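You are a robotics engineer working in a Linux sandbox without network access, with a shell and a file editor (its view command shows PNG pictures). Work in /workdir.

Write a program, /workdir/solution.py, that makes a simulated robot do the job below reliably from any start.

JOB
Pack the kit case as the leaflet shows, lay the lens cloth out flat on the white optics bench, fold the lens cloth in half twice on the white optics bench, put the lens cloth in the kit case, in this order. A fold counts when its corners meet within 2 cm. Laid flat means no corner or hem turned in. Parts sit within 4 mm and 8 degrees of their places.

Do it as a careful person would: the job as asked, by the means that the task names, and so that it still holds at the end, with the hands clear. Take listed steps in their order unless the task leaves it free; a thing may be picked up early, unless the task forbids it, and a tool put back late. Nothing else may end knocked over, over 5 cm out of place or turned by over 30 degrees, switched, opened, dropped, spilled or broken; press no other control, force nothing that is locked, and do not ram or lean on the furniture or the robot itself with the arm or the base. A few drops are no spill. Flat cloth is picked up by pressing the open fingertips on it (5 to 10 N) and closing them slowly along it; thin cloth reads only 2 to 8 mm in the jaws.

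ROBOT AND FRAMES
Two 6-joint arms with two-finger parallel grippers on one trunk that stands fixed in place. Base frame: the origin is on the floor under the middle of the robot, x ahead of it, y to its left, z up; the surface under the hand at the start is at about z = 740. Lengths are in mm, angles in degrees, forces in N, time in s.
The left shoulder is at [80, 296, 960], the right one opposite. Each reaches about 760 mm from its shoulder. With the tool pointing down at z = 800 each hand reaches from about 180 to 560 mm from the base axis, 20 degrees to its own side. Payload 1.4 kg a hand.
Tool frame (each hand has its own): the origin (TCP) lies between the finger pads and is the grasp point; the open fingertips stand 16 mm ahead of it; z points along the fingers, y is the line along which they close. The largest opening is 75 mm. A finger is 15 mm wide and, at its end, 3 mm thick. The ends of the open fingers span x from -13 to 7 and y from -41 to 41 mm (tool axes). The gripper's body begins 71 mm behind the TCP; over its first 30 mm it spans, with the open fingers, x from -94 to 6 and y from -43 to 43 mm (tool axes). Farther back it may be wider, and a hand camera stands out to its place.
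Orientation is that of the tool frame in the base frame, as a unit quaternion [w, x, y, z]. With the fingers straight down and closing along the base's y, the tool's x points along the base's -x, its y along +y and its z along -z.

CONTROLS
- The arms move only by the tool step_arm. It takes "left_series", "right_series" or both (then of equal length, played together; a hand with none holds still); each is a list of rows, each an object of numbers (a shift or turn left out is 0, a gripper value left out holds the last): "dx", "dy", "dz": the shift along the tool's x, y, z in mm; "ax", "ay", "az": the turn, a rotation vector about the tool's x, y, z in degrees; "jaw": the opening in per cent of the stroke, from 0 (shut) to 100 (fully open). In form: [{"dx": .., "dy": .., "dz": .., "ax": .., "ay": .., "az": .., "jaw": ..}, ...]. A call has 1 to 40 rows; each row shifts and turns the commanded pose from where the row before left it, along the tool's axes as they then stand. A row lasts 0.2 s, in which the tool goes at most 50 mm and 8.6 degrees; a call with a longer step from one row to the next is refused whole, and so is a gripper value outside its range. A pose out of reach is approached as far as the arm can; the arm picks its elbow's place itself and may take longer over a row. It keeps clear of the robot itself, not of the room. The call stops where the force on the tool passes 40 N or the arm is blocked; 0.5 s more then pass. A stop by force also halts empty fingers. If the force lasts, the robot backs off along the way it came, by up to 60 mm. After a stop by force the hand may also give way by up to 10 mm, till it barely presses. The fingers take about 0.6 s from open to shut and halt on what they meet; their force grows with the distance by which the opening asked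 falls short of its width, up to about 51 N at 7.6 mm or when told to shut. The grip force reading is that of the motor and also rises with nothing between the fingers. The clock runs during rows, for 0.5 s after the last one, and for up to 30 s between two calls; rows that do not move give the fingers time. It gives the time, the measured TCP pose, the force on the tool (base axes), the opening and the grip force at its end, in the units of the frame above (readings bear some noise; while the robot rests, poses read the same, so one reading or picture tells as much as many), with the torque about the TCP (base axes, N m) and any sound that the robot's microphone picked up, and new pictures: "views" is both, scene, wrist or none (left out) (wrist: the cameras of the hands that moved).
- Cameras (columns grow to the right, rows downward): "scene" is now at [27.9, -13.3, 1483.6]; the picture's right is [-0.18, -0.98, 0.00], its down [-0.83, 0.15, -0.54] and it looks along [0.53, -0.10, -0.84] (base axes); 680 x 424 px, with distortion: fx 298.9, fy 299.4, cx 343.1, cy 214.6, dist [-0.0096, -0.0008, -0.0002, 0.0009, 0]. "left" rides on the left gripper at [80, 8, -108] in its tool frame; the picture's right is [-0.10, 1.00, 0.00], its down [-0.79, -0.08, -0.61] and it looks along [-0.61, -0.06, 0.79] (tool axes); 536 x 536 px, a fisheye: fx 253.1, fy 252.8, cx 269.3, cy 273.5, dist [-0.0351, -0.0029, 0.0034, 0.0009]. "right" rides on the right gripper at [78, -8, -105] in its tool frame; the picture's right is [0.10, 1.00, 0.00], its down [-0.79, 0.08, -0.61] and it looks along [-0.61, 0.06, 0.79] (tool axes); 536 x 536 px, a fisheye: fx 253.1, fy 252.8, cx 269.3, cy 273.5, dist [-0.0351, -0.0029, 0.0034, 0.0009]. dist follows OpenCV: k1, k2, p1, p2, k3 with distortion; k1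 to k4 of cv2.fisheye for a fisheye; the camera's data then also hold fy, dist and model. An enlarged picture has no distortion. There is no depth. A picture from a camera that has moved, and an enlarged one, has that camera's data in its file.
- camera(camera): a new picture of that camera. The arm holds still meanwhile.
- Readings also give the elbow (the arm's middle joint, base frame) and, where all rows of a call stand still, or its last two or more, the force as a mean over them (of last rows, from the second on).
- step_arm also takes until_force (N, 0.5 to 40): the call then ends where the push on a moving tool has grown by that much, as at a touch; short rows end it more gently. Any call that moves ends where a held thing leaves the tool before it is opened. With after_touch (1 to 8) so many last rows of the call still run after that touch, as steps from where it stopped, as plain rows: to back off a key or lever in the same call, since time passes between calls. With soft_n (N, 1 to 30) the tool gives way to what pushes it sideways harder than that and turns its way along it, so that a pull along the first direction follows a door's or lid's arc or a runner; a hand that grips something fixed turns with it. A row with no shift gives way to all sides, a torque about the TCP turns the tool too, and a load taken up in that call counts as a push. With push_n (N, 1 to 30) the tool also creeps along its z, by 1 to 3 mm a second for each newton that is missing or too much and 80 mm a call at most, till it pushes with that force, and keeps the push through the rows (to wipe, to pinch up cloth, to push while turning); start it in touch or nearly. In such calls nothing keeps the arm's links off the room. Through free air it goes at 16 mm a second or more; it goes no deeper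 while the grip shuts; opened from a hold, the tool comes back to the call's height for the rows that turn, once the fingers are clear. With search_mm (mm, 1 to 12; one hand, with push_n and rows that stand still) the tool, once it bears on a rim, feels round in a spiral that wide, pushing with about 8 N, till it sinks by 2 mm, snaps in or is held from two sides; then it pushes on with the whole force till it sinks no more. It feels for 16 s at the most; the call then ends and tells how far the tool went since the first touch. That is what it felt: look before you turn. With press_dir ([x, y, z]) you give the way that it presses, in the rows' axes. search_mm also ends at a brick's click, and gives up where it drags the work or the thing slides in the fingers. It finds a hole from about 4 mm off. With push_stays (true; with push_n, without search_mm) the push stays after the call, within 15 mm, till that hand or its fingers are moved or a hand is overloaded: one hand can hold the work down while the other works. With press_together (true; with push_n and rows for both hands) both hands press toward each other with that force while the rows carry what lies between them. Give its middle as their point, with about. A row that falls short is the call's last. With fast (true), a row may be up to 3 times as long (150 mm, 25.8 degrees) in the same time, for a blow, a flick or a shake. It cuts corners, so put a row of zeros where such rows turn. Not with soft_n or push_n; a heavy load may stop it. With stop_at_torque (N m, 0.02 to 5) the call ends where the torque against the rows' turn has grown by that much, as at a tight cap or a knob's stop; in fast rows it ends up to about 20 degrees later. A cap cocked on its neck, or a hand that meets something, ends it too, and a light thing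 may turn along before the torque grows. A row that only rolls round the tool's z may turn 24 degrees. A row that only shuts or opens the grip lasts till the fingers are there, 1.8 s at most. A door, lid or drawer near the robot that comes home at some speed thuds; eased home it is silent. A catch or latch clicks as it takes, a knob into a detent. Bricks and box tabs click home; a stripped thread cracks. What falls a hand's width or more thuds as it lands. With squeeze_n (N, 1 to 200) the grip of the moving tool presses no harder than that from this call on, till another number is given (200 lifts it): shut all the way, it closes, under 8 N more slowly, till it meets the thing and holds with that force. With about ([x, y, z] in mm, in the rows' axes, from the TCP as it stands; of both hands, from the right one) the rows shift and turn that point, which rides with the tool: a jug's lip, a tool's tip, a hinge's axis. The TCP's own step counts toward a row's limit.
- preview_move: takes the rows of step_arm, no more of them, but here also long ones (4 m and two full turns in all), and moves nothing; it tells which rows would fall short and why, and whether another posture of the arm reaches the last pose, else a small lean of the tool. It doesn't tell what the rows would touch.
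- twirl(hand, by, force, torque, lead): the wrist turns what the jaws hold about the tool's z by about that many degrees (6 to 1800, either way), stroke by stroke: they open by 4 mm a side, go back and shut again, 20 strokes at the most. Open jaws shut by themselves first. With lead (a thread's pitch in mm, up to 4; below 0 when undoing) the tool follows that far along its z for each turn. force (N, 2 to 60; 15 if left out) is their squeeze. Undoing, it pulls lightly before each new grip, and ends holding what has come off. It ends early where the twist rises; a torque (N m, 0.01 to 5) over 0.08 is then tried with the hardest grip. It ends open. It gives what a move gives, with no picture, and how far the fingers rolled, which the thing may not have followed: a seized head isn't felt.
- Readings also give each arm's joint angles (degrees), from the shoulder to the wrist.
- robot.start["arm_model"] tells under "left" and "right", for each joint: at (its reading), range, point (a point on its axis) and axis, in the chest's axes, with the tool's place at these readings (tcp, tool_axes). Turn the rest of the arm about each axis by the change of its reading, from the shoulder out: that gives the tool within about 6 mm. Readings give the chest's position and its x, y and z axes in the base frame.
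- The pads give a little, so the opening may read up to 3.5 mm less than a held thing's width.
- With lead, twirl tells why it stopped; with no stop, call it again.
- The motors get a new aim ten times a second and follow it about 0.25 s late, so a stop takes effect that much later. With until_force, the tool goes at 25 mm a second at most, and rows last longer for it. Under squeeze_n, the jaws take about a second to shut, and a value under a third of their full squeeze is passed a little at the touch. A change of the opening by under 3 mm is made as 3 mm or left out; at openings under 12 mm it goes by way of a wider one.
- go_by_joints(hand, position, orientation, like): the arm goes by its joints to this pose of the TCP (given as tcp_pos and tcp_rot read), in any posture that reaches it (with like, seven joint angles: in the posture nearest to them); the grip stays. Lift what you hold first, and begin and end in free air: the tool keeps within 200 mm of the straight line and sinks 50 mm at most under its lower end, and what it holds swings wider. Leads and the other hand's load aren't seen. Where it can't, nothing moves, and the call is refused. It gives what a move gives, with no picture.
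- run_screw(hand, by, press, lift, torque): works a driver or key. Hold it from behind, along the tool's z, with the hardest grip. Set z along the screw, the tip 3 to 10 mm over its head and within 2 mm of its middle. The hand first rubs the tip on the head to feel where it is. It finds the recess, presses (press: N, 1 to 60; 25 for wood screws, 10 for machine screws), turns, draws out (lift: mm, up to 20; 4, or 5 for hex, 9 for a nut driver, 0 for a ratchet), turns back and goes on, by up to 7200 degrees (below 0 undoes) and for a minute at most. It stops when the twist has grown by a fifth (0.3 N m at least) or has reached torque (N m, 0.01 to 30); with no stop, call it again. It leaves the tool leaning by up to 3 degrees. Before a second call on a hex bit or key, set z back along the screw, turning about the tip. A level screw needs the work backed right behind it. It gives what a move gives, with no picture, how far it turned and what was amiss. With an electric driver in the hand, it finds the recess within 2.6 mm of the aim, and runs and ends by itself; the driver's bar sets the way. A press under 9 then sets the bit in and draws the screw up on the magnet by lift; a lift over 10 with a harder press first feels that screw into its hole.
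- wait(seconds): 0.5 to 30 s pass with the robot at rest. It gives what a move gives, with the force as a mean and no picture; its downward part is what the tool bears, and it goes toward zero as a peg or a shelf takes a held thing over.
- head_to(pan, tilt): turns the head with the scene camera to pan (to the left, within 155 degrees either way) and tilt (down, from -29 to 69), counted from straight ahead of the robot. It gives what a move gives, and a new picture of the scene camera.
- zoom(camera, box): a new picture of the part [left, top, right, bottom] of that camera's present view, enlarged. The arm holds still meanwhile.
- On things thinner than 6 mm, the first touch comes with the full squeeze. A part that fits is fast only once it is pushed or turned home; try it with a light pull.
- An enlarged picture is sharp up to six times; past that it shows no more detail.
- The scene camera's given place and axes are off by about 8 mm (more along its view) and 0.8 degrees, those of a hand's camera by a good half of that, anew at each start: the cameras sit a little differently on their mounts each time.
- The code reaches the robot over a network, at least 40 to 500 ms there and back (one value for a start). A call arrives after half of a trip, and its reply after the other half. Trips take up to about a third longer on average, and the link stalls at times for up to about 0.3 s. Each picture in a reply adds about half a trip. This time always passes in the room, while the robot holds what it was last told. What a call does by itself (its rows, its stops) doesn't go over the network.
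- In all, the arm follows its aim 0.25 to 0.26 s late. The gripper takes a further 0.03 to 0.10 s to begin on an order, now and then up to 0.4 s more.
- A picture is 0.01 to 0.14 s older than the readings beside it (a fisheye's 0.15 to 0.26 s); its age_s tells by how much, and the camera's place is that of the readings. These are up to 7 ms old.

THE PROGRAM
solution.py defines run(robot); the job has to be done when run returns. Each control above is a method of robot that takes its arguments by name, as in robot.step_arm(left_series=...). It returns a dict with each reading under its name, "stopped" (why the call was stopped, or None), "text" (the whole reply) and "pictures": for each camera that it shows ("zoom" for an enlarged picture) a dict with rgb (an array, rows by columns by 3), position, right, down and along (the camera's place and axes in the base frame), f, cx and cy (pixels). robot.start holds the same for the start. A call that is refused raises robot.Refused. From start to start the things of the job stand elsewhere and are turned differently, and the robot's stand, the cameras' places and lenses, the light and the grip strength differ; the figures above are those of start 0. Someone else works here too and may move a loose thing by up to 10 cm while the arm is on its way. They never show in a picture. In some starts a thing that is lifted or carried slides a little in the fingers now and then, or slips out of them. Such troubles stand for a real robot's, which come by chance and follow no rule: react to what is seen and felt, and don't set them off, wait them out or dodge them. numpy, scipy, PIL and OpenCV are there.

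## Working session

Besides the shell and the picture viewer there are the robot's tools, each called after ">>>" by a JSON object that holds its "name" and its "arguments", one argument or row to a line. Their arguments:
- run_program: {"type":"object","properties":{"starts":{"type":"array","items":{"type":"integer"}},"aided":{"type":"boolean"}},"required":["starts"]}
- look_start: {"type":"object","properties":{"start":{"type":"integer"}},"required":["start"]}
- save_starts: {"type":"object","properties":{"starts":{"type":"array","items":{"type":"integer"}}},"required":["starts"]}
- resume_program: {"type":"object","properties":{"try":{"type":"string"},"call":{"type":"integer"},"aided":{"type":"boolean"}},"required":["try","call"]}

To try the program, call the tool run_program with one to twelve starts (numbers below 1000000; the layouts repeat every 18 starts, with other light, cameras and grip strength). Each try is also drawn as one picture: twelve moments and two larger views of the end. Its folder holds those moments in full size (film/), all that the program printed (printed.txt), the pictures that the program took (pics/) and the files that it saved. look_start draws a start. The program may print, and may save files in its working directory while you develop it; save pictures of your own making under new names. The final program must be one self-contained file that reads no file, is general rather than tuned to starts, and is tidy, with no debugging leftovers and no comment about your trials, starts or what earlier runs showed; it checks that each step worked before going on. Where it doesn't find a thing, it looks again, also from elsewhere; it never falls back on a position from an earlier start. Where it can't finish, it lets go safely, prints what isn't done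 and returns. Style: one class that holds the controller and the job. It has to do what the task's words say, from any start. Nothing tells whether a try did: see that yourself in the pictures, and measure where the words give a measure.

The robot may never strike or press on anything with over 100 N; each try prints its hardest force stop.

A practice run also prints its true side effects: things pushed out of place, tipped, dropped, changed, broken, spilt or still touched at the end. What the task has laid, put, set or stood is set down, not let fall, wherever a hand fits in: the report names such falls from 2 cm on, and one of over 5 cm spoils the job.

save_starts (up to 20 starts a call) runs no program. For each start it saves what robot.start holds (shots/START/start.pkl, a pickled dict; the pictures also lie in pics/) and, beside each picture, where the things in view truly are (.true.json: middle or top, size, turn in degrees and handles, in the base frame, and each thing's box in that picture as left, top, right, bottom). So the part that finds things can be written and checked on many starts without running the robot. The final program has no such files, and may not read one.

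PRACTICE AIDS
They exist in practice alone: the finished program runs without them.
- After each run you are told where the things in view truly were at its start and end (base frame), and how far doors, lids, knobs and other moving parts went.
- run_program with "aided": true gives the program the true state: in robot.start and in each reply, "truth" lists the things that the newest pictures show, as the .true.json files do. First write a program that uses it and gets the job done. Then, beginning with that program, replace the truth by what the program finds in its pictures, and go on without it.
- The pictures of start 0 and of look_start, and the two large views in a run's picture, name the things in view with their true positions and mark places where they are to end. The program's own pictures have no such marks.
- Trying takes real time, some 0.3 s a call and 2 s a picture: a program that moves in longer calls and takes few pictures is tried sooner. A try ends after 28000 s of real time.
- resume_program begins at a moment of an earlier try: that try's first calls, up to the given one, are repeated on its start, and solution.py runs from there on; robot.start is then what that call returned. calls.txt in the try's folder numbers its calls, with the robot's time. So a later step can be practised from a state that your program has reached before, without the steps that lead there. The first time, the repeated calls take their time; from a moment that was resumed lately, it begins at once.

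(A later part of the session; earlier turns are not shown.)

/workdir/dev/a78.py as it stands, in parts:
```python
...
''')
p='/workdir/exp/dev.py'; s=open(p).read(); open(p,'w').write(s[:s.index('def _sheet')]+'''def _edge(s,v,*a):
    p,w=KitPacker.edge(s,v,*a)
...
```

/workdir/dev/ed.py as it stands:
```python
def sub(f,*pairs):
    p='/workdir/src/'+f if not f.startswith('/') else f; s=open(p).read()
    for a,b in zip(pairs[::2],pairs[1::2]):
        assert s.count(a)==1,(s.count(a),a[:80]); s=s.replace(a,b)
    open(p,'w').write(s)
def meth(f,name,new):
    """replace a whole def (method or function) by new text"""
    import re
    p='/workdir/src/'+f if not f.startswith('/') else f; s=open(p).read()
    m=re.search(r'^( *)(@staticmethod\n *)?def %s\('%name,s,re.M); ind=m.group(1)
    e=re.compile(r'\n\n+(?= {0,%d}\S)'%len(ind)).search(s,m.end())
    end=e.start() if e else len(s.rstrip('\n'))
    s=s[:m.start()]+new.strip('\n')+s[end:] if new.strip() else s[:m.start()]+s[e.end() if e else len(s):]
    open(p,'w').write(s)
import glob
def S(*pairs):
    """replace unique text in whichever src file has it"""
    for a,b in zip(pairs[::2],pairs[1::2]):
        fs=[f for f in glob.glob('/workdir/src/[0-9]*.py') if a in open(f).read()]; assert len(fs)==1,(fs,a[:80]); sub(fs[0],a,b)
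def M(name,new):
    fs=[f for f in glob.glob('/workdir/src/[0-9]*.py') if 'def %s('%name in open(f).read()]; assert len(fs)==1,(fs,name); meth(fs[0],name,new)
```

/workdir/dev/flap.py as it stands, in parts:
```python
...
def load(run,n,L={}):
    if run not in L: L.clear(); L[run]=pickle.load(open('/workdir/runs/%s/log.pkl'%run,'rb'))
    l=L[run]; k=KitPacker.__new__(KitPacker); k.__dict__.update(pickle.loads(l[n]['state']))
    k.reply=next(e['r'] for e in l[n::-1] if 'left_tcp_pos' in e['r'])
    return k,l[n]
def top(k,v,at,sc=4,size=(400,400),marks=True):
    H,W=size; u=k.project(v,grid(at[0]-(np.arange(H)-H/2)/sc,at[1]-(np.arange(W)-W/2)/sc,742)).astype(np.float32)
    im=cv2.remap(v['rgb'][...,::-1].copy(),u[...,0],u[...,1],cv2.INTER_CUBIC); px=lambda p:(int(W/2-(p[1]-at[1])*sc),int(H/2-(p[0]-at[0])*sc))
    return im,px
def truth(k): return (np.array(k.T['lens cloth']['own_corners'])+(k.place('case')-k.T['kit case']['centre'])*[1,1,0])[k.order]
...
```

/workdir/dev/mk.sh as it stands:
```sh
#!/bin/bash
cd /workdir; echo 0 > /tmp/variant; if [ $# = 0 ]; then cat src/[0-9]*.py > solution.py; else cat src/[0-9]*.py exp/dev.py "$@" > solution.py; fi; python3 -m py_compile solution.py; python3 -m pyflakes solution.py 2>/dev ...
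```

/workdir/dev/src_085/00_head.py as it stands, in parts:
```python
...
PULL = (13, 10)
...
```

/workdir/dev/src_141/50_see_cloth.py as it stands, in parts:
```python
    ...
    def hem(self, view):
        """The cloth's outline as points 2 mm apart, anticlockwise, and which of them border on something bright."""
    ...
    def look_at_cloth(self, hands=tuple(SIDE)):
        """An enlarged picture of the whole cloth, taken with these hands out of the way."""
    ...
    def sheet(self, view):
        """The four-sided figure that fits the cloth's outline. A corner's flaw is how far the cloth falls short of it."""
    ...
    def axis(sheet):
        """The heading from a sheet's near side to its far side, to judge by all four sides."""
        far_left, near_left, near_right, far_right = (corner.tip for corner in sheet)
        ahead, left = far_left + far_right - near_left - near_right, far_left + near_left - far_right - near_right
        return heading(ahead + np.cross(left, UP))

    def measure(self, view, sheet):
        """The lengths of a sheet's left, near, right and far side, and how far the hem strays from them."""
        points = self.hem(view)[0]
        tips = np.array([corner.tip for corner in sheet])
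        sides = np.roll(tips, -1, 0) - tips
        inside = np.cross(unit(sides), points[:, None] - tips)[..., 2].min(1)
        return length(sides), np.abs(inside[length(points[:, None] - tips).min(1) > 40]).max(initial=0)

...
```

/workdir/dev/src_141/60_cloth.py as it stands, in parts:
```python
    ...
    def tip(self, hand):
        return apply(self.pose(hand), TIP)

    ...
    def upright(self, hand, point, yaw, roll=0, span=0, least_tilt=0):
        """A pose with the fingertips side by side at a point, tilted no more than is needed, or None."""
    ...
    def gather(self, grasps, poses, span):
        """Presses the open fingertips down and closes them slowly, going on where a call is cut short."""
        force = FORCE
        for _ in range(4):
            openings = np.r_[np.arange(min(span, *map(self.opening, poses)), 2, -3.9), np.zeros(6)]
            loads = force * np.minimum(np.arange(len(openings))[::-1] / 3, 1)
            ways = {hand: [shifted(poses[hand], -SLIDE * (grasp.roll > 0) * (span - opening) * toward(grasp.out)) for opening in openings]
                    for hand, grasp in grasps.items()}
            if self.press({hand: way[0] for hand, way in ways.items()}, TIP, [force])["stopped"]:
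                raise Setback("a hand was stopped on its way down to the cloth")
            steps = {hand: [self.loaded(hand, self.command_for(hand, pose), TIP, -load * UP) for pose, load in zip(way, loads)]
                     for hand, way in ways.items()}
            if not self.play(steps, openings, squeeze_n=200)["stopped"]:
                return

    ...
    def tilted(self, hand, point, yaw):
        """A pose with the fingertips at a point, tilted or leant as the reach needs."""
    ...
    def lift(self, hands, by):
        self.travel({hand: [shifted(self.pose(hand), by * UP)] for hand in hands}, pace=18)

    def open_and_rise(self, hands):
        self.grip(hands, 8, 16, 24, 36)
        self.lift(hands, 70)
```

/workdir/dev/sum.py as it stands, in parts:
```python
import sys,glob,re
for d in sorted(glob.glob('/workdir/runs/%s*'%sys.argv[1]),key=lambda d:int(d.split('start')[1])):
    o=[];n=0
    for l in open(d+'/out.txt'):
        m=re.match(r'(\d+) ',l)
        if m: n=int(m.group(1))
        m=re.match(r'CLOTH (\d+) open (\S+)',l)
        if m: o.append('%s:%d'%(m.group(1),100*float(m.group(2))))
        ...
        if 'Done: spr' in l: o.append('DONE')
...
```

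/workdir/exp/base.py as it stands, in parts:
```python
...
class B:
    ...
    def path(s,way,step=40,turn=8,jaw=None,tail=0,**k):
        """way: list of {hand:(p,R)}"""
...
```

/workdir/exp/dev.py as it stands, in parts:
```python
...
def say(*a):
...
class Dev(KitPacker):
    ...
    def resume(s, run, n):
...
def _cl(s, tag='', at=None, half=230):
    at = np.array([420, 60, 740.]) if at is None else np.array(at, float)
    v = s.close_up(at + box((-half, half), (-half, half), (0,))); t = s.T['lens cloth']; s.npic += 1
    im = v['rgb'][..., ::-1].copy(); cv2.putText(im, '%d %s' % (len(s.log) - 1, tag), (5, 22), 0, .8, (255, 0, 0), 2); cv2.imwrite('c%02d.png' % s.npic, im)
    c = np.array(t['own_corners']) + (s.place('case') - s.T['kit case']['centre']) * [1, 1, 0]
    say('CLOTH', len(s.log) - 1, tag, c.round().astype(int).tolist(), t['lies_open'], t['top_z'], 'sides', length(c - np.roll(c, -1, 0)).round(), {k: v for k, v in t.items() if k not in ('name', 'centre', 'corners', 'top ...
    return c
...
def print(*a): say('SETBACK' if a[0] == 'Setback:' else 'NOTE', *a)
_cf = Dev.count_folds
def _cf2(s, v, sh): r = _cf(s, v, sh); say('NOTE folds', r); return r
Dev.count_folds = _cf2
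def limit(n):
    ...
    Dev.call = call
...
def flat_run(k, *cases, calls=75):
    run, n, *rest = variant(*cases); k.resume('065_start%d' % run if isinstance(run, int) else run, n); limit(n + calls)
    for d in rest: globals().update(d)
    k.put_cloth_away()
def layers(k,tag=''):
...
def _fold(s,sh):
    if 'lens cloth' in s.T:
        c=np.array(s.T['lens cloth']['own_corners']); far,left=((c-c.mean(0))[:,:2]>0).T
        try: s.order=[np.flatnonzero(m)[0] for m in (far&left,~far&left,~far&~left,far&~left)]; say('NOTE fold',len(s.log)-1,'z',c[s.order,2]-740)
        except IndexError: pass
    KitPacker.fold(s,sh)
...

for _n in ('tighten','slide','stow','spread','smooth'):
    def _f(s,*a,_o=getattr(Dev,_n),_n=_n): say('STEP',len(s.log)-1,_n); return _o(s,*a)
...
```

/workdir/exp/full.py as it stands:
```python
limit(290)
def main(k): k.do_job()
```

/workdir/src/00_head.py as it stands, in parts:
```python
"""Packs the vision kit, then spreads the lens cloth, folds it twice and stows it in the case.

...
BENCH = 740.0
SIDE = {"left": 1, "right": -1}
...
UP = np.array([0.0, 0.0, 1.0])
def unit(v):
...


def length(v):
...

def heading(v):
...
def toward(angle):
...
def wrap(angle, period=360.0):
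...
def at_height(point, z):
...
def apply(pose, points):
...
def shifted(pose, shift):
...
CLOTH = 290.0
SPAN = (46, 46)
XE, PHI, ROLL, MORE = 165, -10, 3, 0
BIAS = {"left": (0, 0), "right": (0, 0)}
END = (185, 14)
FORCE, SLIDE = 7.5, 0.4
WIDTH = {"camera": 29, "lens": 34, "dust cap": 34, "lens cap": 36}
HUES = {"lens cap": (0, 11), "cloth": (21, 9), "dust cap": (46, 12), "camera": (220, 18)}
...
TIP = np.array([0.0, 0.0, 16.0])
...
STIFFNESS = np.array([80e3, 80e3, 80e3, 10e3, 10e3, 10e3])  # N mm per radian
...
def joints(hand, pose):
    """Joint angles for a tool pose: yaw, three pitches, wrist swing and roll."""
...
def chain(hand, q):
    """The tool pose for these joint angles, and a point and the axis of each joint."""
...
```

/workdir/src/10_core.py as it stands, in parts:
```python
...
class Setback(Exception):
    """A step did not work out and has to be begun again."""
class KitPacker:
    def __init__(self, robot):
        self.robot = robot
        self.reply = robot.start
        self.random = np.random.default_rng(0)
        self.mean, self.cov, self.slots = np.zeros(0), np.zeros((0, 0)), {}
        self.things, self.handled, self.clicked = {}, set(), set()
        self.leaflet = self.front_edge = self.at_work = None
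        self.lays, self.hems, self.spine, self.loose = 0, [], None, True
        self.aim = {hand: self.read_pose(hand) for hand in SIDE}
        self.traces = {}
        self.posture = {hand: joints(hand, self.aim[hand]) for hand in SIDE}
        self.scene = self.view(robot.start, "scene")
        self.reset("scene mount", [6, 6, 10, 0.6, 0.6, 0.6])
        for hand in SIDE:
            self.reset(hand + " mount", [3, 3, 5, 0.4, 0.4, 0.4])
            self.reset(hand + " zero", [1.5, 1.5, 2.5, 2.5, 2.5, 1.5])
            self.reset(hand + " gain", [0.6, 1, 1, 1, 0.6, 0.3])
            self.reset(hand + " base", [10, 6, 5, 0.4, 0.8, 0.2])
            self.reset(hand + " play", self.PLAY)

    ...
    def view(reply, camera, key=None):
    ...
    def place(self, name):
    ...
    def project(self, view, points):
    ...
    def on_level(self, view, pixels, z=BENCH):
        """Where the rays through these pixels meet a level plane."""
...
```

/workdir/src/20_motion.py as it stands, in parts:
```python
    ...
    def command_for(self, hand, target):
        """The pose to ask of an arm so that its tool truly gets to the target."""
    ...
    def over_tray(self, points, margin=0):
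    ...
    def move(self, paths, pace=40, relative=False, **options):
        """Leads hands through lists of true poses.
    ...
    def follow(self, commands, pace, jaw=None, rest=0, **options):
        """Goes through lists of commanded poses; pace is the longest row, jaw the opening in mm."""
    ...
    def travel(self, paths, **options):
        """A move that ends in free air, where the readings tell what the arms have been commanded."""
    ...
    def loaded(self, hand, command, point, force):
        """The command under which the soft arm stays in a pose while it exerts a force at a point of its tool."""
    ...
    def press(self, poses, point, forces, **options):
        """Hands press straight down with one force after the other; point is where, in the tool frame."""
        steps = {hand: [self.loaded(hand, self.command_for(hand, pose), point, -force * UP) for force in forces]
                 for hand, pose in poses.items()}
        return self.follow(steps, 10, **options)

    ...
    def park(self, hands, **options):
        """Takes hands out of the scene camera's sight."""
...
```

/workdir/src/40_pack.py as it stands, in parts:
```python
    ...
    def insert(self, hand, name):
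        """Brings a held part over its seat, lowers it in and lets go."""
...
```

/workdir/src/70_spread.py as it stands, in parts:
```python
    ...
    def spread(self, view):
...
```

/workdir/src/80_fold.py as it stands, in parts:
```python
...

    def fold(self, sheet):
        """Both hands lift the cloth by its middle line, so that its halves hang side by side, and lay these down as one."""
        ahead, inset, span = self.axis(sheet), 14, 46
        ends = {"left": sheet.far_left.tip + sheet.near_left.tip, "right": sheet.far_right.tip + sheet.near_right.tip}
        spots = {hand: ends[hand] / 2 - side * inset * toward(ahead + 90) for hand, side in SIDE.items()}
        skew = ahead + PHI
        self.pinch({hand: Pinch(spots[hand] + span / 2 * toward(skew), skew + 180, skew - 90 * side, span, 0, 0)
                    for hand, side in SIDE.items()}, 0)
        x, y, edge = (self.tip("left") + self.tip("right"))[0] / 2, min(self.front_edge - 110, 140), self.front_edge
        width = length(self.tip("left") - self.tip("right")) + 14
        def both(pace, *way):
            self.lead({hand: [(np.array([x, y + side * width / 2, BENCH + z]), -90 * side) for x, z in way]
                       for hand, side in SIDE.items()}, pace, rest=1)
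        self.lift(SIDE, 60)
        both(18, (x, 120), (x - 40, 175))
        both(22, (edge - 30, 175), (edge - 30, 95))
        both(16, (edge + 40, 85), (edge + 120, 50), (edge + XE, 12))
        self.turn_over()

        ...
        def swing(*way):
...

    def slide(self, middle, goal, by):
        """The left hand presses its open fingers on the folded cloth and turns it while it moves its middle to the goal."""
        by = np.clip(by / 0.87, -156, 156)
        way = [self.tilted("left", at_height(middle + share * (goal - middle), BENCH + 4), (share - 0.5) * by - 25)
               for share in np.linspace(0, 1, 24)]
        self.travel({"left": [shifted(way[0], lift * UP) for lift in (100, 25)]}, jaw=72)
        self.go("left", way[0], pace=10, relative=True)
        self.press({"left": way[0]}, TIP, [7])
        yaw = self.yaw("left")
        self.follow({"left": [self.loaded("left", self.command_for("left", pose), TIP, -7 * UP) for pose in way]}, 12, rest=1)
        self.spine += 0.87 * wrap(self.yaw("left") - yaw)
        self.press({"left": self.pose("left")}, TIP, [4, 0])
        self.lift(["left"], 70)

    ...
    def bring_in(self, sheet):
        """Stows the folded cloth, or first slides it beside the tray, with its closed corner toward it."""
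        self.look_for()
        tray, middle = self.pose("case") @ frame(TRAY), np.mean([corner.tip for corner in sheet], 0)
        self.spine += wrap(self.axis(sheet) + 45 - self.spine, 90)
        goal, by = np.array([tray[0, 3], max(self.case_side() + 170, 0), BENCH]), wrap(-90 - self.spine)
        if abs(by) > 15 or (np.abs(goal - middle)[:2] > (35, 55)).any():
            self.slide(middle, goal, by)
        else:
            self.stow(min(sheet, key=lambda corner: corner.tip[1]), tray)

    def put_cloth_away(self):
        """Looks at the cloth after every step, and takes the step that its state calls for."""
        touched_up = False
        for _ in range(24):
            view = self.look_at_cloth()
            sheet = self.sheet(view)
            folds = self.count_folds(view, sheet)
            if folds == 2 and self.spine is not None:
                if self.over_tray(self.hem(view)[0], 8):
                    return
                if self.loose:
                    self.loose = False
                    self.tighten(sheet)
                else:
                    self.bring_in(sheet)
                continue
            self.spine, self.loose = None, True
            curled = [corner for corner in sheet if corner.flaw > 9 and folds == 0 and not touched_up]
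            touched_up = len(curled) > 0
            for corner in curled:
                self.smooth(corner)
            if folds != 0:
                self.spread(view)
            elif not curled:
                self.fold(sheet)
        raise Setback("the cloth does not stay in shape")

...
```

```bash
cd /workdir && for d in runs/141_*; do echo $d $(grep -E "^[0-9]+ t[0-9]" $d/out.txt | awk '$1>=110 && !a {print $1,$2; a=1} {l=$1" "$2} END{print l}'); done; ls -la --time-style=full-iso runs/141_*/out.txt | cut -c30-100; python3 dev/sum.py 141
```

```text
runs/141_start36 111 t273/623 227 t541/1221
runs/141_start37 111 t275/592 290 t674/1430
runs/141_start38 110 t252/525 290 t653/1369
runs/141_start39 110 t271/574 290 t721/1543
runs/141_start43 110 t244/516 290 t617/1330
runs/141_start45 111 t243/529 222 t466/1052
runs/141_start46 110 t256/577 248 t562/1275
runs/141_start49 111 t281/581 290 t736/1534
runs/141_start52 111 t250/566 288 t640/1419
0 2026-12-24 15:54:41.741524985 +0000 runs/141_start36/out.txt
1 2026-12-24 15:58:06.281515800 +0000 runs/141_start37/out.txt
3 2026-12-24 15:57:28.817517482 +0000 runs/141_start38/out.txt
6 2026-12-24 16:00:00.521510669 +0000 runs/141_start39/out.txt
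5 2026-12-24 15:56:52.553519111 +0000 runs/141_start43/out.txt
8 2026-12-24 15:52:16.005531530 +0000 runs/141_start45/out.txt
4 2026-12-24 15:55:35.761522559 +0000 runs/141_start46/out.txt
6 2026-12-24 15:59:52.057511050 +0000 runs/141_start49/out.txt
1 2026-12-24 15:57:59.085516123 +0000 runs/141_start52/out.txt
start36 100:20x 110:28 125:47x 135:37 150:57x 167:100F0 183:32 186:27 189:26 195:27(20/20)F2 tig 203:27(18/18)F2 sli 214:28(21/21)F2 sto 229:27(17/18)F2 DONE
start37 [23 camera is not where it was] [59 lens or case is not as expected] 138:21x 148:40 165:60x 181:56x 197:38 202:38 218:84x 235:97F0 251:32 254:28 257:27 263:27(16/40)F2 tig 271:27(14/39)F2 sli 282:28(14/40)x SystemError: enough
start38 114:20x 124:41 139:80x 161:99F0 177:32 180:28 183:25 189:27(21/21)F2 tig 197:26(20/20)F2 sli 208:27(18/18)F2 sto 223:26(14/17)x 233:42 248:59x 265:70x 282:100F0 SystemError: enough
start39 102:20x 118:31 133:62x 150:99F0 166:32 169:28 172:26 178:27(10/27)F2 tig 186:27(7/26)F2 sli 197:28(7/27)x 207:21(27/100) 221:40x 231:25(60/193) 245:34(11/159)x 255:28(118/250) 273:56x 283:39 SystemError: enough
start43 109:21x 125:33 [126 out of reach] 137:36x 147:34 166:63x 189:98F0 205:33 208:30 211:26 217:27(26/26)x [235 fingers did not get hold of cloth] 240:28(28/28)x 256:31(48/197) 271:56x SystemError: enough
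start45 [28 stopped in row 5 (right hand): hel] 121:22x 131:44 146:87x 162:100F0 178:32 181:28 184:26 190:26(14/16)F2 tig 198:27(14/16)F2 sli 209:27(15/17)F2 sto 224:26(7/9)F2 DONE
start46 [40 lens is not where it was] 118:21x 128:39 143:48x 153:36 169:66x 186:100F0 204:32 207:28 210:25 216:26(15/21)F2 tig 224:26(15/19)F2 sli 235:26(15/19)F2 sto 250:26(14/16)F2 DONE
start49 [23 camera is not where it was] 110:28x 120:40 [142 out of reach] 156:34x 167:34 [185 fingers did not get hold of cloth] 198:39x 209:34 [227 fingers did not get hold of cloth] [229 out of reach] 240:42x 250:49 255:47 [266 out of reach] 280:37x SystemError: enough
start52 [24 camera is not where it was] 121:20x 131:42 146:50x 156:26 170:39x 180:46 195:87x 212:100F0 smo 219:100F0 235:31 238:28 241:26 247:27(18/23)F2 tig 255:28(14/21)x 265:30(42/172) 280:49x 290:36 SystemError: enough
```

```bash
cd /workdir && cat > dev/shear.py <<'E'
exec(open('/workdir/dev/flap.py').read().split("if __name")[0])
import os
for d in sorted(sum([glob.glob('/workdir/runs/%s*'%a) for a in sys.argv[1:]],[])):
    run=os.path.basename(d); t=open(d+'/out.txt').read()
    for m in re.finditer(r'^NOTE fold (\d+) .*?^FOLD1 \d+ inner-outer (.*?) hem',t,re.M|re.S):
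        n=int(m.group(1)); k,e=load(run,n+1); c=truth(k)
        lat=unit((c[0]+c[1]-c[2]-c[3])*[1,1,0]); s=(c[1]+c[2]-c[0]-c[3])@lat/2
        k,e=load(run,n)
        try:
            q=np.array([x.tip for x in k.sheet(k.view(e['r'],'scene','zoom'))]); s2=(q[1]+q[2]-q[0]-q[3])@unit(q[0]+q[1]-q[2]-q[3])/2
        except Exception: s2=99
        print(run,n,'shear %.1f seen %.1f'%(s,s2),'L %.0f R %.0f'%((c[1]-c[0])@lat,(c[2]-c[3])@lat),'yaw %.0f'%(heading(lat)-90),'|',m.group(2))
E
python3 dev/shear.py 12 13 14 | cut -c1-130
```

```text
124_start12 163 shear 5.5 seen 7.8 L 9 R 2 yaw 5 | L [0. 5. 0.] R [-4.  6.  1.]
125_start0 236 shear -1.5 seen 0.0 L -7 R 4 yaw -1 | L [ 3. -8.  2.] R [-2.  7.  1.]
126_start2 135 shear -3.0 seen 2.7 L -7 R 1 yaw 1 | L [-1. -4. 12.] R [-2.  4.  6.]
127_start12 163 shear 5.5 seen 7.8 L 9 R 2 yaw 5 | L [1. 1. 1.] R [-1.  2.  1.]
130_start12 163 shear 5.5 seen 7.8 L 9 R 2 yaw 5 | L [-2. -5.  1.] R [-3. -2.  1.]
141_start36 167 shear 1.5 seen 6.3 L 2 R 1 yaw 0 | L [1. 0. 4.] R [-3.  0.  4.]
141_start37 235 shear 19.3 seen 8.7 L 23 R 16 yaw 2 | L [ 2. -4.  3.] R [-3. 13. -3.]
141_start38 161 shear 5.5 seen 12.4 L 2 R 9 yaw 5 | L [0. 1. 8.] R [-2.  6.  0.]
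141_start39 150 shear 3.5 seen 4.0 L 1 R 6 yaw 1 | L [ 1. -4.  2.] R [-2.  5.  9.]
141_start43 189 shear -7.1 seen -14.5 L -6 R -8 yaw -5 | L [-36. -28.   0.] R [ -7. -22.   3.]
141_start45 162 shear 0.0 seen 5.4 L -4 R 4 yaw 2 | L [ 3. -7.  8.] R [-1.  3.  8.]
141_start46 186 shear -6.5 seen -6.0 L -8 R -6 yaw -0 | L [  0. -16.   1.] R [  0. -14.   2.]
141_start52 219 shear 11.5 seen -1.4 L 6 R 17 yaw 1 | L [-3. -2.  6.] R [ 5.  9. 13.]
```

```bash
cd /workdir && python3 - <<'E'
import sys; sys.path.insert(0,'dev')
from ed import *
S('''        swing((angle + 3, -2, 45), (angle + 5, 2, 25))
        self.open_and_rise(["left"])
''','''        swing((angle + 3, -2, 45), (angle + 5, 2, 25))
        self.open_and_rise(["left"])
        self.spine = 45
''')
E
cat > exp/e56.py <<'E'
def main(k):
    k.resume('141_start36',167); limit(215)
    v=k.look_at_cloth(); sh=k.sheet(v)
    c=np.array(k.T['lens cloth']['own_corners']); far,left=((c-c.mean(0))[:,:2]>0).T
    order=[np.flatnonzero(m)[0] for m in (far&left,~far&left,~far&~left,far&~left)]
    def rep(tag):
        c=np.array(k.T['lens cloth']['own_corners'])[order]; lat=unit((c[0]+c[1]-c[2]-c[3])*[1,1,0])
        say('NOTE',tag,'L %.1f R %.1f'%((c[1]-c[0])@lat,(c[2]-c[3])@lat),'diag %.0f %.0f'%(length(c[0]-c[2]),length(c[1]-c[3])),c[:,2]-740,'tips %.1f'%length(k.tip('left')-k.tip('right')))
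    rep('before')
    for force,pull in ((1.5,10),(3,15),(6,20)):
        d=unit(sh.far_left.tip-sh.near_right.tip)
        ends={'left':sh.far_left.tip-55*d,'right':sh.near_right.tip+55*d}
        P={h:k.tilted(h,at_height(p,BENCH+2),0) for h,p in ends.items()}
        k.travel({h:[shifted(p,l*UP) for l in (100,25)] for h,p in P.items()},jaw=0)
        k.move({h:[p] for h,p in P.items()},pace=8,relative=True)
        k.press(P,TIP,[force],views='scene'); rep('pressed')
        k.follow({h:[k.loaded(h,k.command_for(h,shifted(p,SIDE[h]*pull*d)),TIP,-force*UP)] for h,p in P.items()},4,views='scene'); rep('pulled')
        k.lift(SIDE,70)
        v=k.look_at_cloth(); sh=k.sheet(v); rep('after')
E
dev/mk.sh exp/e56.py
```

```text
(no output)
```

>>> {"name": "resume_program", "arguments": {
  "try": "141_start36",
  "call": 167,
  "aided": true
}}

```text
start 36: the program ran to its end; ended at 460 s after 26 calls; force stops 0; side effects: none; picture: runs/143_start36/film.png
truly, at the start (base frame, mm): vision camera middle [560.0, 79.0, 765.0], turned -160.0 degrees; camera lens middle [351.0, 141.0, 765.0], turned 131.0 degrees; dust cap middle [464.0, 131.0, 748.0], turned 33.0 degrees; lens cap middle [443.0, -41.0, 748.0], turned -111.0 degrees; lens cloth middle [498.0, 399.0, 759.0], its own corners [[455.0, 454.0, 741.0], [518.0, 403.0, 741.0], [588.0, 308.0, 741.0], [580.0, 405.0, 742.0]], 20% lying open; white optics bench top [555.0, 120.0, 740.0], turned -90.0 degrees; kit case top [410.0, -205.0, 744.0], turned -90.0 degrees; kit case middle [448.0, -205.0, 757.0], turned -90.0 degrees
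truly, at the end (base frame, mm): vision camera middle [556.0, -151.0, 769.0], turned -180.0 degrees; camera lens middle [556.0, -259.0, 769.0], turned 70.0 degrees; dust cap middle [556.0, -151.0, 798.0], turned 4.0 degrees; lens cap middle [556.0, -259.0, 796.0], turned -174.0 degrees; lens cloth middle [416.0, 103.0, 741.0], its own corners [[271.0, 245.0, 743.0], [565.0, 253.0, 741.0], [556.0, -38.0, 741.0], [270.0, -46.0, 744.0]], 97% lying open; white optics bench top [555.0, 120.0, 740.0], turned -90.0 degrees; kit case top [410.0, -205.0, 744.0], turned -90.0 degrees
```

```bash
cd /workdir; grep -E "NOTE|Error|SETB" runs/143*/out.txt | cut -c1-140
```

```text
NOTE before L 2.0 R 1.0 diag 413 415 [1. 3. 4. 1.] tips 1036.4
NOTE pressed L 1.5 R 0.5 diag 414 415 [1. 3. 4. 1.] tips 299.4
NOTE pulled L 1.5 R -3.5 diag 417 416 [1. 3. 4. 1.] tips 316.9
NOTE after L 2.5 R -0.5 diag 414 416 [1. 3. 4. 1.] tips 1038.9
NOTE pressed L 2.5 R -1.5 diag 415 416 [1. 3. 4. 1.] tips 301.9
NOTE pulled L -12.5 R -14.5 diag 426 407 [1. 3. 4. 1.] tips 317.9
NOTE after L -8.5 R -10.5 diag 421 407 [1. 3. 4. 1.] tips 1036.8
NOTE pressed L -8.0 R -10.0 diag 420 407 [1. 3. 4. 1.] tips 311.5
NOTE pulled L -16.0 R -16.9 diag 428 404 [1. 3. 4. 1.] tips 327.2
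NOTE after L -13.0 R -12.9 diag 420 402 [1. 3. 4. 1.] tips 1037.4
```

```bash
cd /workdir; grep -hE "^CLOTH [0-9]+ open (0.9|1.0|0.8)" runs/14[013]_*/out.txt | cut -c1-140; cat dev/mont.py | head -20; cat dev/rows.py
```

```text
CLOTH 199 open 0.84 sides [167 290 265 280] z [ 2 13 12 11] seen [291 224 292 294] 8 [10  3  6  5] x 335..654
CLOTH 214 open 0.82 sides [168 296 236 295] z [1 1 1 3] seen [295 262 299 227] 5 [2 3 4 6] x 349..650
CLOTH 230 open 0.92 sides [234 290 242 288] z [ 9  8  7 18] seen [296 266 292 263] 4 [1 3 5 2] x 343..648
CLOTH 247 open 0.88 sides [235 294 236 295] z [2 1 6 1] seen [292 265 296 260] 2 [4 3 5 4] x 328..636
CLOTH 263 open 0.90 sides [238 294 239 293] z [4 2 4 6] seen [296 266 295 264] 2 [2 1 4 2] x 335..645
CLOTH 280 open 0.89 sides [234 296 238 294] z [2 1 4 2] seen [297 266 296 262] 5 [3 2 3 5] x 330..649
CLOTH 296 open 0.92 sides [235 295 239 290] z [ 6  5  3 12] seen [295 264 296 264] 1 [2 1 4 4] x 340..643
CLOTH 312 open 0.87 sides [237 294 209 296] z [2 2 5 1] seen [292 253 298 263] 5 [2 3 4 4] x 337..647
CLOTH 327 open 1.00 sides [291 291 293 291] z [4 5 4 1] seen [295 295 294 296] 2 [7 3 5 2] x 328..629
CLOTH 248 open 0.82 sides [183 281 237 259] z [ 6 21  1 33] seen [239 289 244 295] 7 [1 9 2 2] x 343..617
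CLOTH 167 open 1.00 sides [295 292 291 293] z [3 1 1 4] seen [295 293 294 293] 4 [1 4 3 5] x 269..564
CLOTH 218 open 0.84 sides [276 287 218 236] z [21  1 12 10] seen [275 293 255 248] 25 [ 1  4  8 13] x 370..669
CLOTH 235 open 0.97 sides [284 277 292 284] z [ 1 10  1  1] seen [290 290 292 286] 7 [7 3 3 2] x 340..639
CLOTH 139 open 0.80 sides [297 288 262 153] z [ 1  2 15  3] seen [270 296 215 275] 7 [6 1 1 7] x 294..583
CLOTH 161 open 0.99 sides [292 294 286 293] z [ 9  1 12  1] seen [296 291 294 293] 2 [3 7 1 1] x 268..594
CLOTH 282 open 1.00 sides [290 294 296 292] z [4 1 3 1] seen [296 297 291 295] 4 [3 3 2 3] x 264..567
CLOTH 150 open 0.99 sides [295 288 287 293] z [ 5  7  1 13] seen [295 294 296 291] 4 [0 4 4 2] x 296..600
CLOTH 189 open 0.98 sides [288 290 293 289] z [6 1 8 2] seen [289 293 296 287] 5 [2 2 8 1] x 318..638
CLOTH 146 open 0.87 sides [297 288 233 232] z [ 9  1 10 13] seen [269 296 264 260] 9 [7 4 5 4] x 271..569
CLOTH 162 open 1.00 sides [296 294 288 292] z [ 2  2 10  7] seen [297 296 289 295] 2 [1 8 3 2] x 261..567
CLOTH 186 open 1.00 sides [295 291 294 293] z [1 1 3 1] seen [296 291 294 296] 5 [2 2 4 3] x 267..568
CLOTH 195 open 0.87 sides [258 289 260 211] z [28  1 13  1] seen [261 296 277 292] 10 [15  8  8 12] x 332..614
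CLOTH 212 open 1.00 sides [293 293 284 279] z [ 4  6  1 13] seen [293 294 294 293] 2 [ 1  1 14  4] x 304..605
CLOTH 219 open 1.00 sides [293 294 286 282] z [ 2  6  1 12] seen [292 295 296 294] 2 [ 2  1 12  3] x 293..593
CLOTH 169 open 1.00 sides [295 292 291 293] z [3 1 1 4] seen [295 293 293 293] 4 [1 4 3 5] x 269..564
CLOTH 177 open 1.00 sides [295 292 292 295] z [3 1 1 4] seen [293 295 294 292] 2 [1 3 3 6] x 264..560
CLOTH 185 open 0.99 sides [295 292 290 294] z [3 1 1 4] seen [295 295 294 294] 5 [3 3 6 5] x 263..560
CLOTH 193 open 0.97 sides [294 291 286 291] z [3 1 1 4] seen [295 292 290 294] 7 [4 3 6 4] x 265..561
import sys
from PIL import Image, ImageDraw
import os
def mont(files,out,cols=3,w=None,label=True):
    ims=[Image.open(f).convert('RGB') for f in files]
    if w: ims=[i.resize((w,int(i.height*w/i.width)),Image.LANCZOS) for i in ims]
    W=max(i.width for i in ims);H=max(i.height for i in ims)
    rows=(len(ims)+cols-1)//cols
    M=Image.new('RGB',(W*min(cols,len(ims)),H*rows))
    for k,i in enumerate(ims):
        if label: ImageDraw.Draw(i).text((2,2),os.path.basename(files[k])[:-4],fill=(0,255,0))
        M.paste(i,((k%cols)*W,(k//cols)*H))
    M.save(out)
if __name__=='__main__':
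    mont(sys.argv[3:],'/workdir/dev/m.png',int(sys.argv[1]),int(sys.argv[2]) or None)
import sys,glob,cv2,numpy as np
# rows.py width cols run:first:last ... (square-ish crops)
w=int(sys.argv[1]); cols=int(sys.argv[2]); tiles=[]
for a in sys.argv[3:]:
    r,*s=a.split(':'); fs=sorted(glob.glob('/workdir/runs/%s/c[0-9]*.png'%r.replace('_','_start')))
    if s: fs=fs[int(s[0] or 0):int(s[1]) if len(s)>1 and s[1] else None]
    for i,f in enumerate(fs):
        im=cv2.resize(cv2.imread(f),(w,w*424//680),interpolation=cv2.INTER_AREA)
        if i==0: cv2.putText(im,'s'+r.split('_')[1],(2,im.shape[0]-5),0,.6,(0,0,255),2)
        tiles.append(im)
    while len(tiles)%cols: tiles.append(tiles[-1]*0)
cv2.imwrite('/workdir/dev/m.png',np.vstack([np.hstack(tiles[i:i+cols]) for i in range(0,len(tiles),cols)]))
```

```bash
cd /workdir && cat > dev/flat.py <<'E'
exec(open('/workdir/dev/flap.py').read().split("if __name")[0])
ims=[]
for a in sys.argv[1:]:
    run,n=a.split('@'); k,e=load(run.replace('_','_start'),int(n)); v=k.view(e['r'],'scene','zoom'); P=k.hem(v)[0]; at=(P.min(0)+P.max(0))/2
    im,px=top(k,v,at,400/(np.ptp(P,axis=0).max()+25))
    c=np.array(k.T['lens cloth']['own_corners'])+(k.place('case')-k.T['kit case']['centre'])*[1,1,0]
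    for p in c: cv2.circle(im,px(k.on_level(v,k.project(v,p),742)),3,(255,0,0),-1)
    cv2.putText(im,a,(120,200),0,.6,(255,0,0),2); ims.append(im)
w=min(len(ims),4)
while len(ims)%w: ims.append(ims[0]*0)
cv2.imwrite('/workdir/dev/m.png',np.vstack([np.hstack(ims[i:i+w]) for i in range(0,len(ims),w)]))
E
python3 dev/flat.py 141_37@235 141_52@212 141_52@219 141_38@161 141_39@150 141_45@162 143_36@185 143_36@193
```

```text
(no output)
```

View /workdir/dev/m.png

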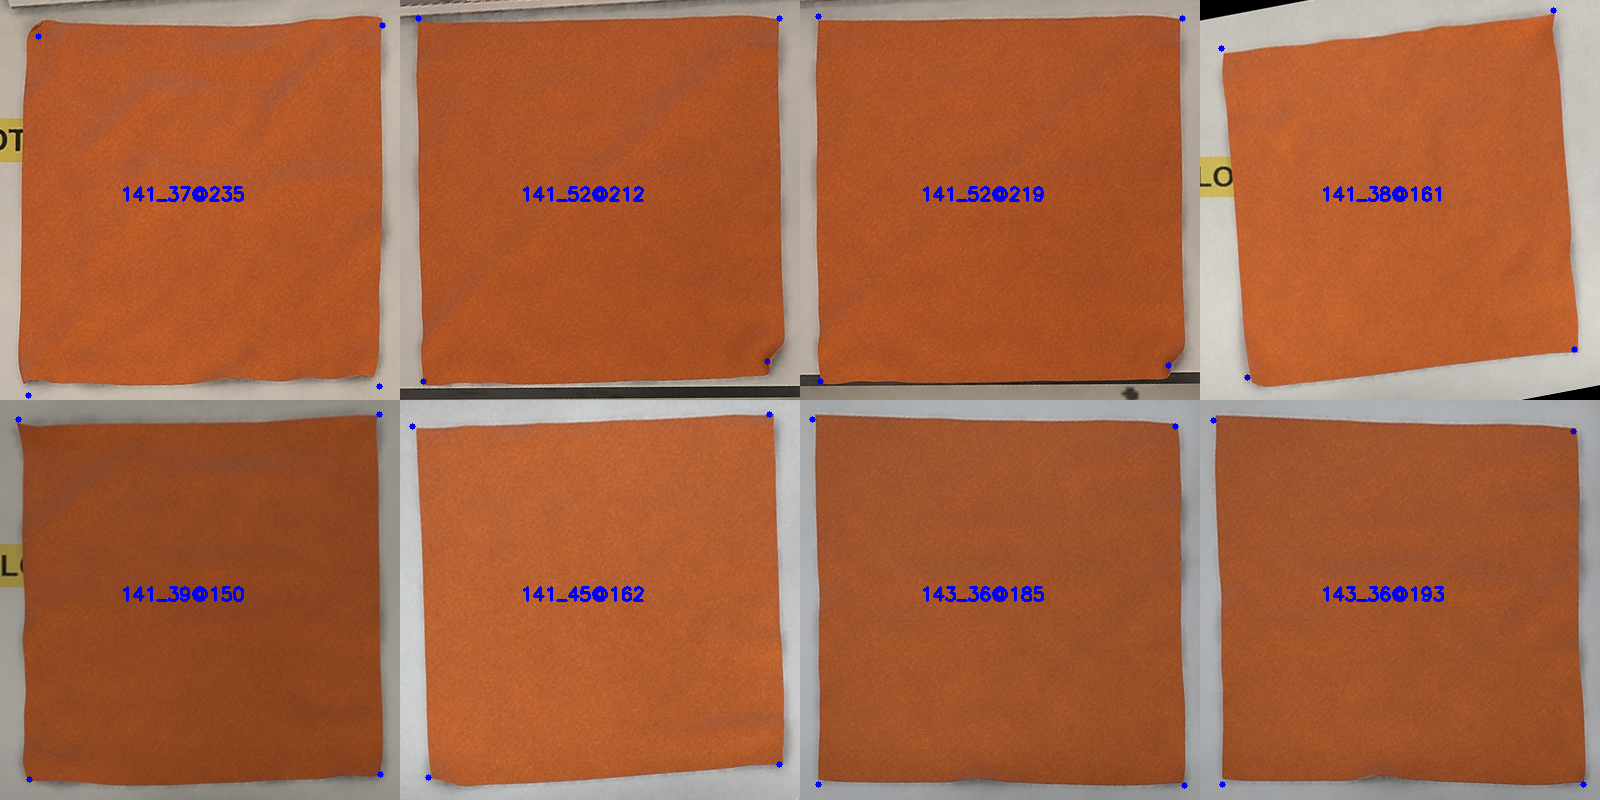

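```bash
cd /workdir && cp -r src dev/src_143 && python3 - <<'E'
import sys; sys.path.insert(0,'dev')
from ed import *
M('smooth','''
    def stroke(self, ends, forces, runs):
        """Shut fingertips press on the spread cloth near the two ends of a diagonal, and stroke outward."""
        along, poses = unit(ends[0].tip - ends[1].tip), {}
        for (hand, side), end, run in zip(SIDE.items(), ends, runs):
            spots = [at_height(end.tip - side * back * along, BENCH + 2) for back in (55, 55 - run)]
            ways = ([self.upright(hand, spot, side * yaw) for spot in spots] for yaw in (0, -30, 30, -60, 60, -90, 90))
            poses[hand] = next((way for way in ways if all(pose is not None for pose in way)), None)
            if poses[hand] is None:
                return
        self.travel({hand: [shifted(way[0], lift * UP) for lift in (100, 25)] for hand, way in poses.items()}, jaw=0)
        self.move({hand: way[:1] for hand, way in poses.items()}, pace=8, relative=True)
        self.follow({hand: [self.loaded(hand, pose, TIP, load) for pose, load in zip(way + way[1:], (force, force, 0))]
                     for (hand, way), force in zip(poses.items(), forces)}, 5)
        self.lift(SIDE, 70)

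    def smooth(self, sheet):
        """One hand holds the cloth down while the other unrolls a curled corner."""
        for ends in (sheet.near_left, sheet.far_right), (sheet.far_left, sheet.near_right):
            for end, way in zip(ends, (1, -1)):
                if end.flaw > CURLED:
                    self.stroke(ends, (2, 6)[::way], (50, 0)[::way])
                    self.park(SIDE)
''')
M('tighten','')
M('loaded','''
    def loaded(self, hand, pose, point, force):
        """The command under which the soft arm stays in a pose while a point of its tool presses down with a force."""
        command = self.command_for(hand, pose)
        posture = joints(hand, command)
        _, pivots, axes = chain(hand, posture)
        return chain(hand, posture - force * np.cross(axes, apply(command, point) - pivots)[:, 2] / STIFFNESS)[0]
''')
S('self.loaded(hand, self.command_for(hand, pose), point, -force * UP) for force in forces]\n                 for','self.loaded(hand, pose, point, force) for force in forces] for',
  'self.loaded(hand, self.command_for(hand, pose), TIP, -load * UP)','self.loaded(hand, pose, TIP, load)',
  'self.loaded("left", self.command_for("left", pose), TIP, -7 * UP)','self.loaded("left", pose, TIP, 7)',
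  'SPAN = (46, 46)\nXE, PHI, ROLL, MORE = 165, -10, 3, 0\nBIAS = {"left": (0, 0), "right": (0, 0)}\nEND = (185, 14)\nFORCE, SLIDE = 7.5, 0.4\n','CURLED = 9.0\nPHI, PULL = 0, 14\n',
  'edge + XE','edge + 165','force = FORCE','force = 7.5','-SLIDE *','-0.4 *',
  'self.lays, self.hems, self.spine, self.loose = 0, [], None, True','self.lays, self.folds, self.hems, self.spine = 0, 0, [], None')
M('count_folds','''
    def is_spread(self, view, sheet):
        sides, stray = self.measure(view, sheet)
        return np.abs(sides - CLOTH - 3).max() < 11 and stray < 9

    def is_folded(self, view, sheet, allowance):
        """Whether the outline is that of a quarter of the cloth, with its four loose corners together."""
        if self.spine is None:
            return False
        (sides, stray), points = self.measure(view, sheet), self.hem(view)[0]
        self.spine += wrap(self.axis(sheet) + 45 - self.spine, 90)
        first, last = (points[np.argmin(points @ toward(self.spine + aside))] for aside in (-35, 35))
        size = np.sqrt(cv2.contourArea(points[:, :2].astype(np.float32)))
        return max(length(first - last) - 20, 2 * abs(size - 149) - 10, np.abs(sides - 152).max() - 14, stray - 10) < allowance
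''')
S('''        self.spine += wrap(self.axis(sheet) + 45 - self.spine, 90)
        goal, by''','        goal, by',
'''        self.spine = 45
''','''        self.spine, self.hems, self.folds = 45, [], self.folds + 1
''')
M('put_cloth_away','''
    def put_cloth_away(self):
        """Looks at the cloth after every step, and takes the step that its state calls for."""
        step = None
        for _ in range(30):
            view = self.look_at_cloth()
            sheet = self.sheet(view)
            curled = max(corner.flaw for corner in sheet) > CURLED + self.lays // 6
            if self.is_folded(view, sheet, self.folds - 1 + 7 * (step != self.fold)):
                if self.over_tray(self.hem(view)[0], 8):
                    return
                step = self.bring_in
            elif not self.is_spread(view, sheet) or curled and step == self.smooth:
                step = self.spine = None
                self.spread(view)
                continue
            else:
                step = self.fold if step == self.slant else self.smooth if curled else self.slant
            step(sheet)
        raise Setback("the cloth does not stay in shape")
''')
S('''    def fold(self, sheet):''','''    def slant(self, sheet):
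        """Draws one diagonal out a little. That makes up for the outer layer's longer way round the second fold."""
        self.stroke((sheet.far_left, sheet.near_right), (5, 5), (PULL, PULL))

    def fold(self, sheet):''')
sub('/workdir/exp/dev.py','''_cf = Dev.count_folds
def _cf2(s, v, sh): r = _cf(s, v, sh); say('NOTE folds', r); return r
Dev.count_folds = _cf2''','''def _cf2(s, v, sh, a): r = KitPacker.is_folded(s, v, sh, a); say('NOTE folds', 2 if r else 0 if s.is_spread(v, sh) else None); return r
Dev.is_folded = _cf2''',"('tighten','slide'","('slant','slide'",
"say('NOTE fold',len(s.log)-1,'z',c[s.order,2]-740)","say('NOTE fold',len(s.log)-1,'z',c[s.order,2]-740)")
E
grep -n "loaded(" src/*.py | cut -c1-160; echo 'limit(270)
def main(k): k.do_job()' > exp/full.py; dev/mk.sh exp/full.py
cat > dev/a1.py <<'E'
exec(open('/workdir/dev/flap.py').read().split("if __name")[0])
for a in sys.argv[1:]:
    run,n=a.split('@'); k,e=load(run.replace('_','_start'),int(n)); v=k.view(e['r'],'scene','zoom'); sh=k.sheet(v)
    k.travel=lambda p,**o: print(a,[(h[0],w[-1][:3,3],round(heading(w[-1][:3,1])-90),round(np.degrees(np.arccos(-w[-1][2,2])))) for h,w in p.items()]); k.move=k.follow=k.lift=lambda *a,**o:0
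    k.slant(sh); k.stroke((sh.near_left,sh.far_right),(2,2),(50,50)); k.stroke((sh.far_left,sh.near_right),(2,2),(50,50))
E
python3 dev/a1.py 141_37@235 141_52@212 141_38@161 141_45@162 141_43@189
```

```text
src/20_motion.py:119:    def loaded(self, hand, pose, point, force):
src/20_motion.py:128:        steps = {hand: [self.loaded(hand, pose, point, force) for force in forces] for hand, pose in poses.items()}
src/60_cloth.py:65:            steps = {hand: [self.loaded(hand, pose, TIP, load) for pose, load in zip(way, loads)]
src/70_spread.py:111:        self.follow({hand: [self.loaded(hand, pose, TIP, load) for pose, load in zip(way + way[1:], (force, force, 0))]
src/80_fold.py:68:        self.follow({"left": [self.loaded("left", pose, TIP, 7) for pose in way]}, 12, rest=1)
141_37@235 [('l', array([590., 209., 784.]), 0, 12), ('r', array([386.,   2., 783.]), 0, 0)]
141_37@235 [('l', array([382., 214., 783.]), 0, 0), ('r', array([593.,  -4., 784.]), 30, 30)]
141_37@235 [('l', array([590., 209., 784.]), 0, 12), ('r', array([386.,   2., 783.]), 0, 0)]
141_52@212 [('l', array([558., 207., 784.]), 0, 6), ('r', array([349., -14., 783.]), 0, 0)]
141_52@212 [('l', array([345., 202., 783.]), 0, 0), ('r', array([558.,  -8., 784.]), 0, 27)]
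141_52@212 [('l', array([558., 207., 784.]), 0, 6), ('r', array([349., -14., 783.]), 0, 0)]
141_38@161 [('l', array([525., 203., 783.]), 0, 3), ('r', array([336., -25., 783.]), 0, 0)]
141_38@161 [('l', array([308., 187., 783.]), 0, 0), ('r', array([544., -11., 784.]), 0, 27)]
141_38@161 [('l', array([525., 203., 783.]), 0, 3), ('r', array([336., -25., 783.]), 0, 0)]
141_45@162 [('l', array([518., 197., 783.]), 0, 3), ('r', array([316., -27., 783.]), 0, 0)]
141_45@162 [('l', array([300., 190., 783.]), 0, 0), ('r', array([522., -20., 784.]), 0, 21)]
141_45@162 [('l', array([518., 197., 783.]), 0, 3), ('r', array([316., -27., 783.]), 0, 0)]
141_43@189 [('l', array([592., 223., 784.]), 0, 18), ('r', array([357.,  24., 783.]), 0, 0)]
141_43@189 [('l', array([386., 238., 783.]), 0, 0), ('r', array([565.,  15., 783.]), 0, 36)]
141_43@189 [('l', array([592., 223., 784.]), 0, 18), ('r', array([357.,  24., 783.]), 0, 0)]
```

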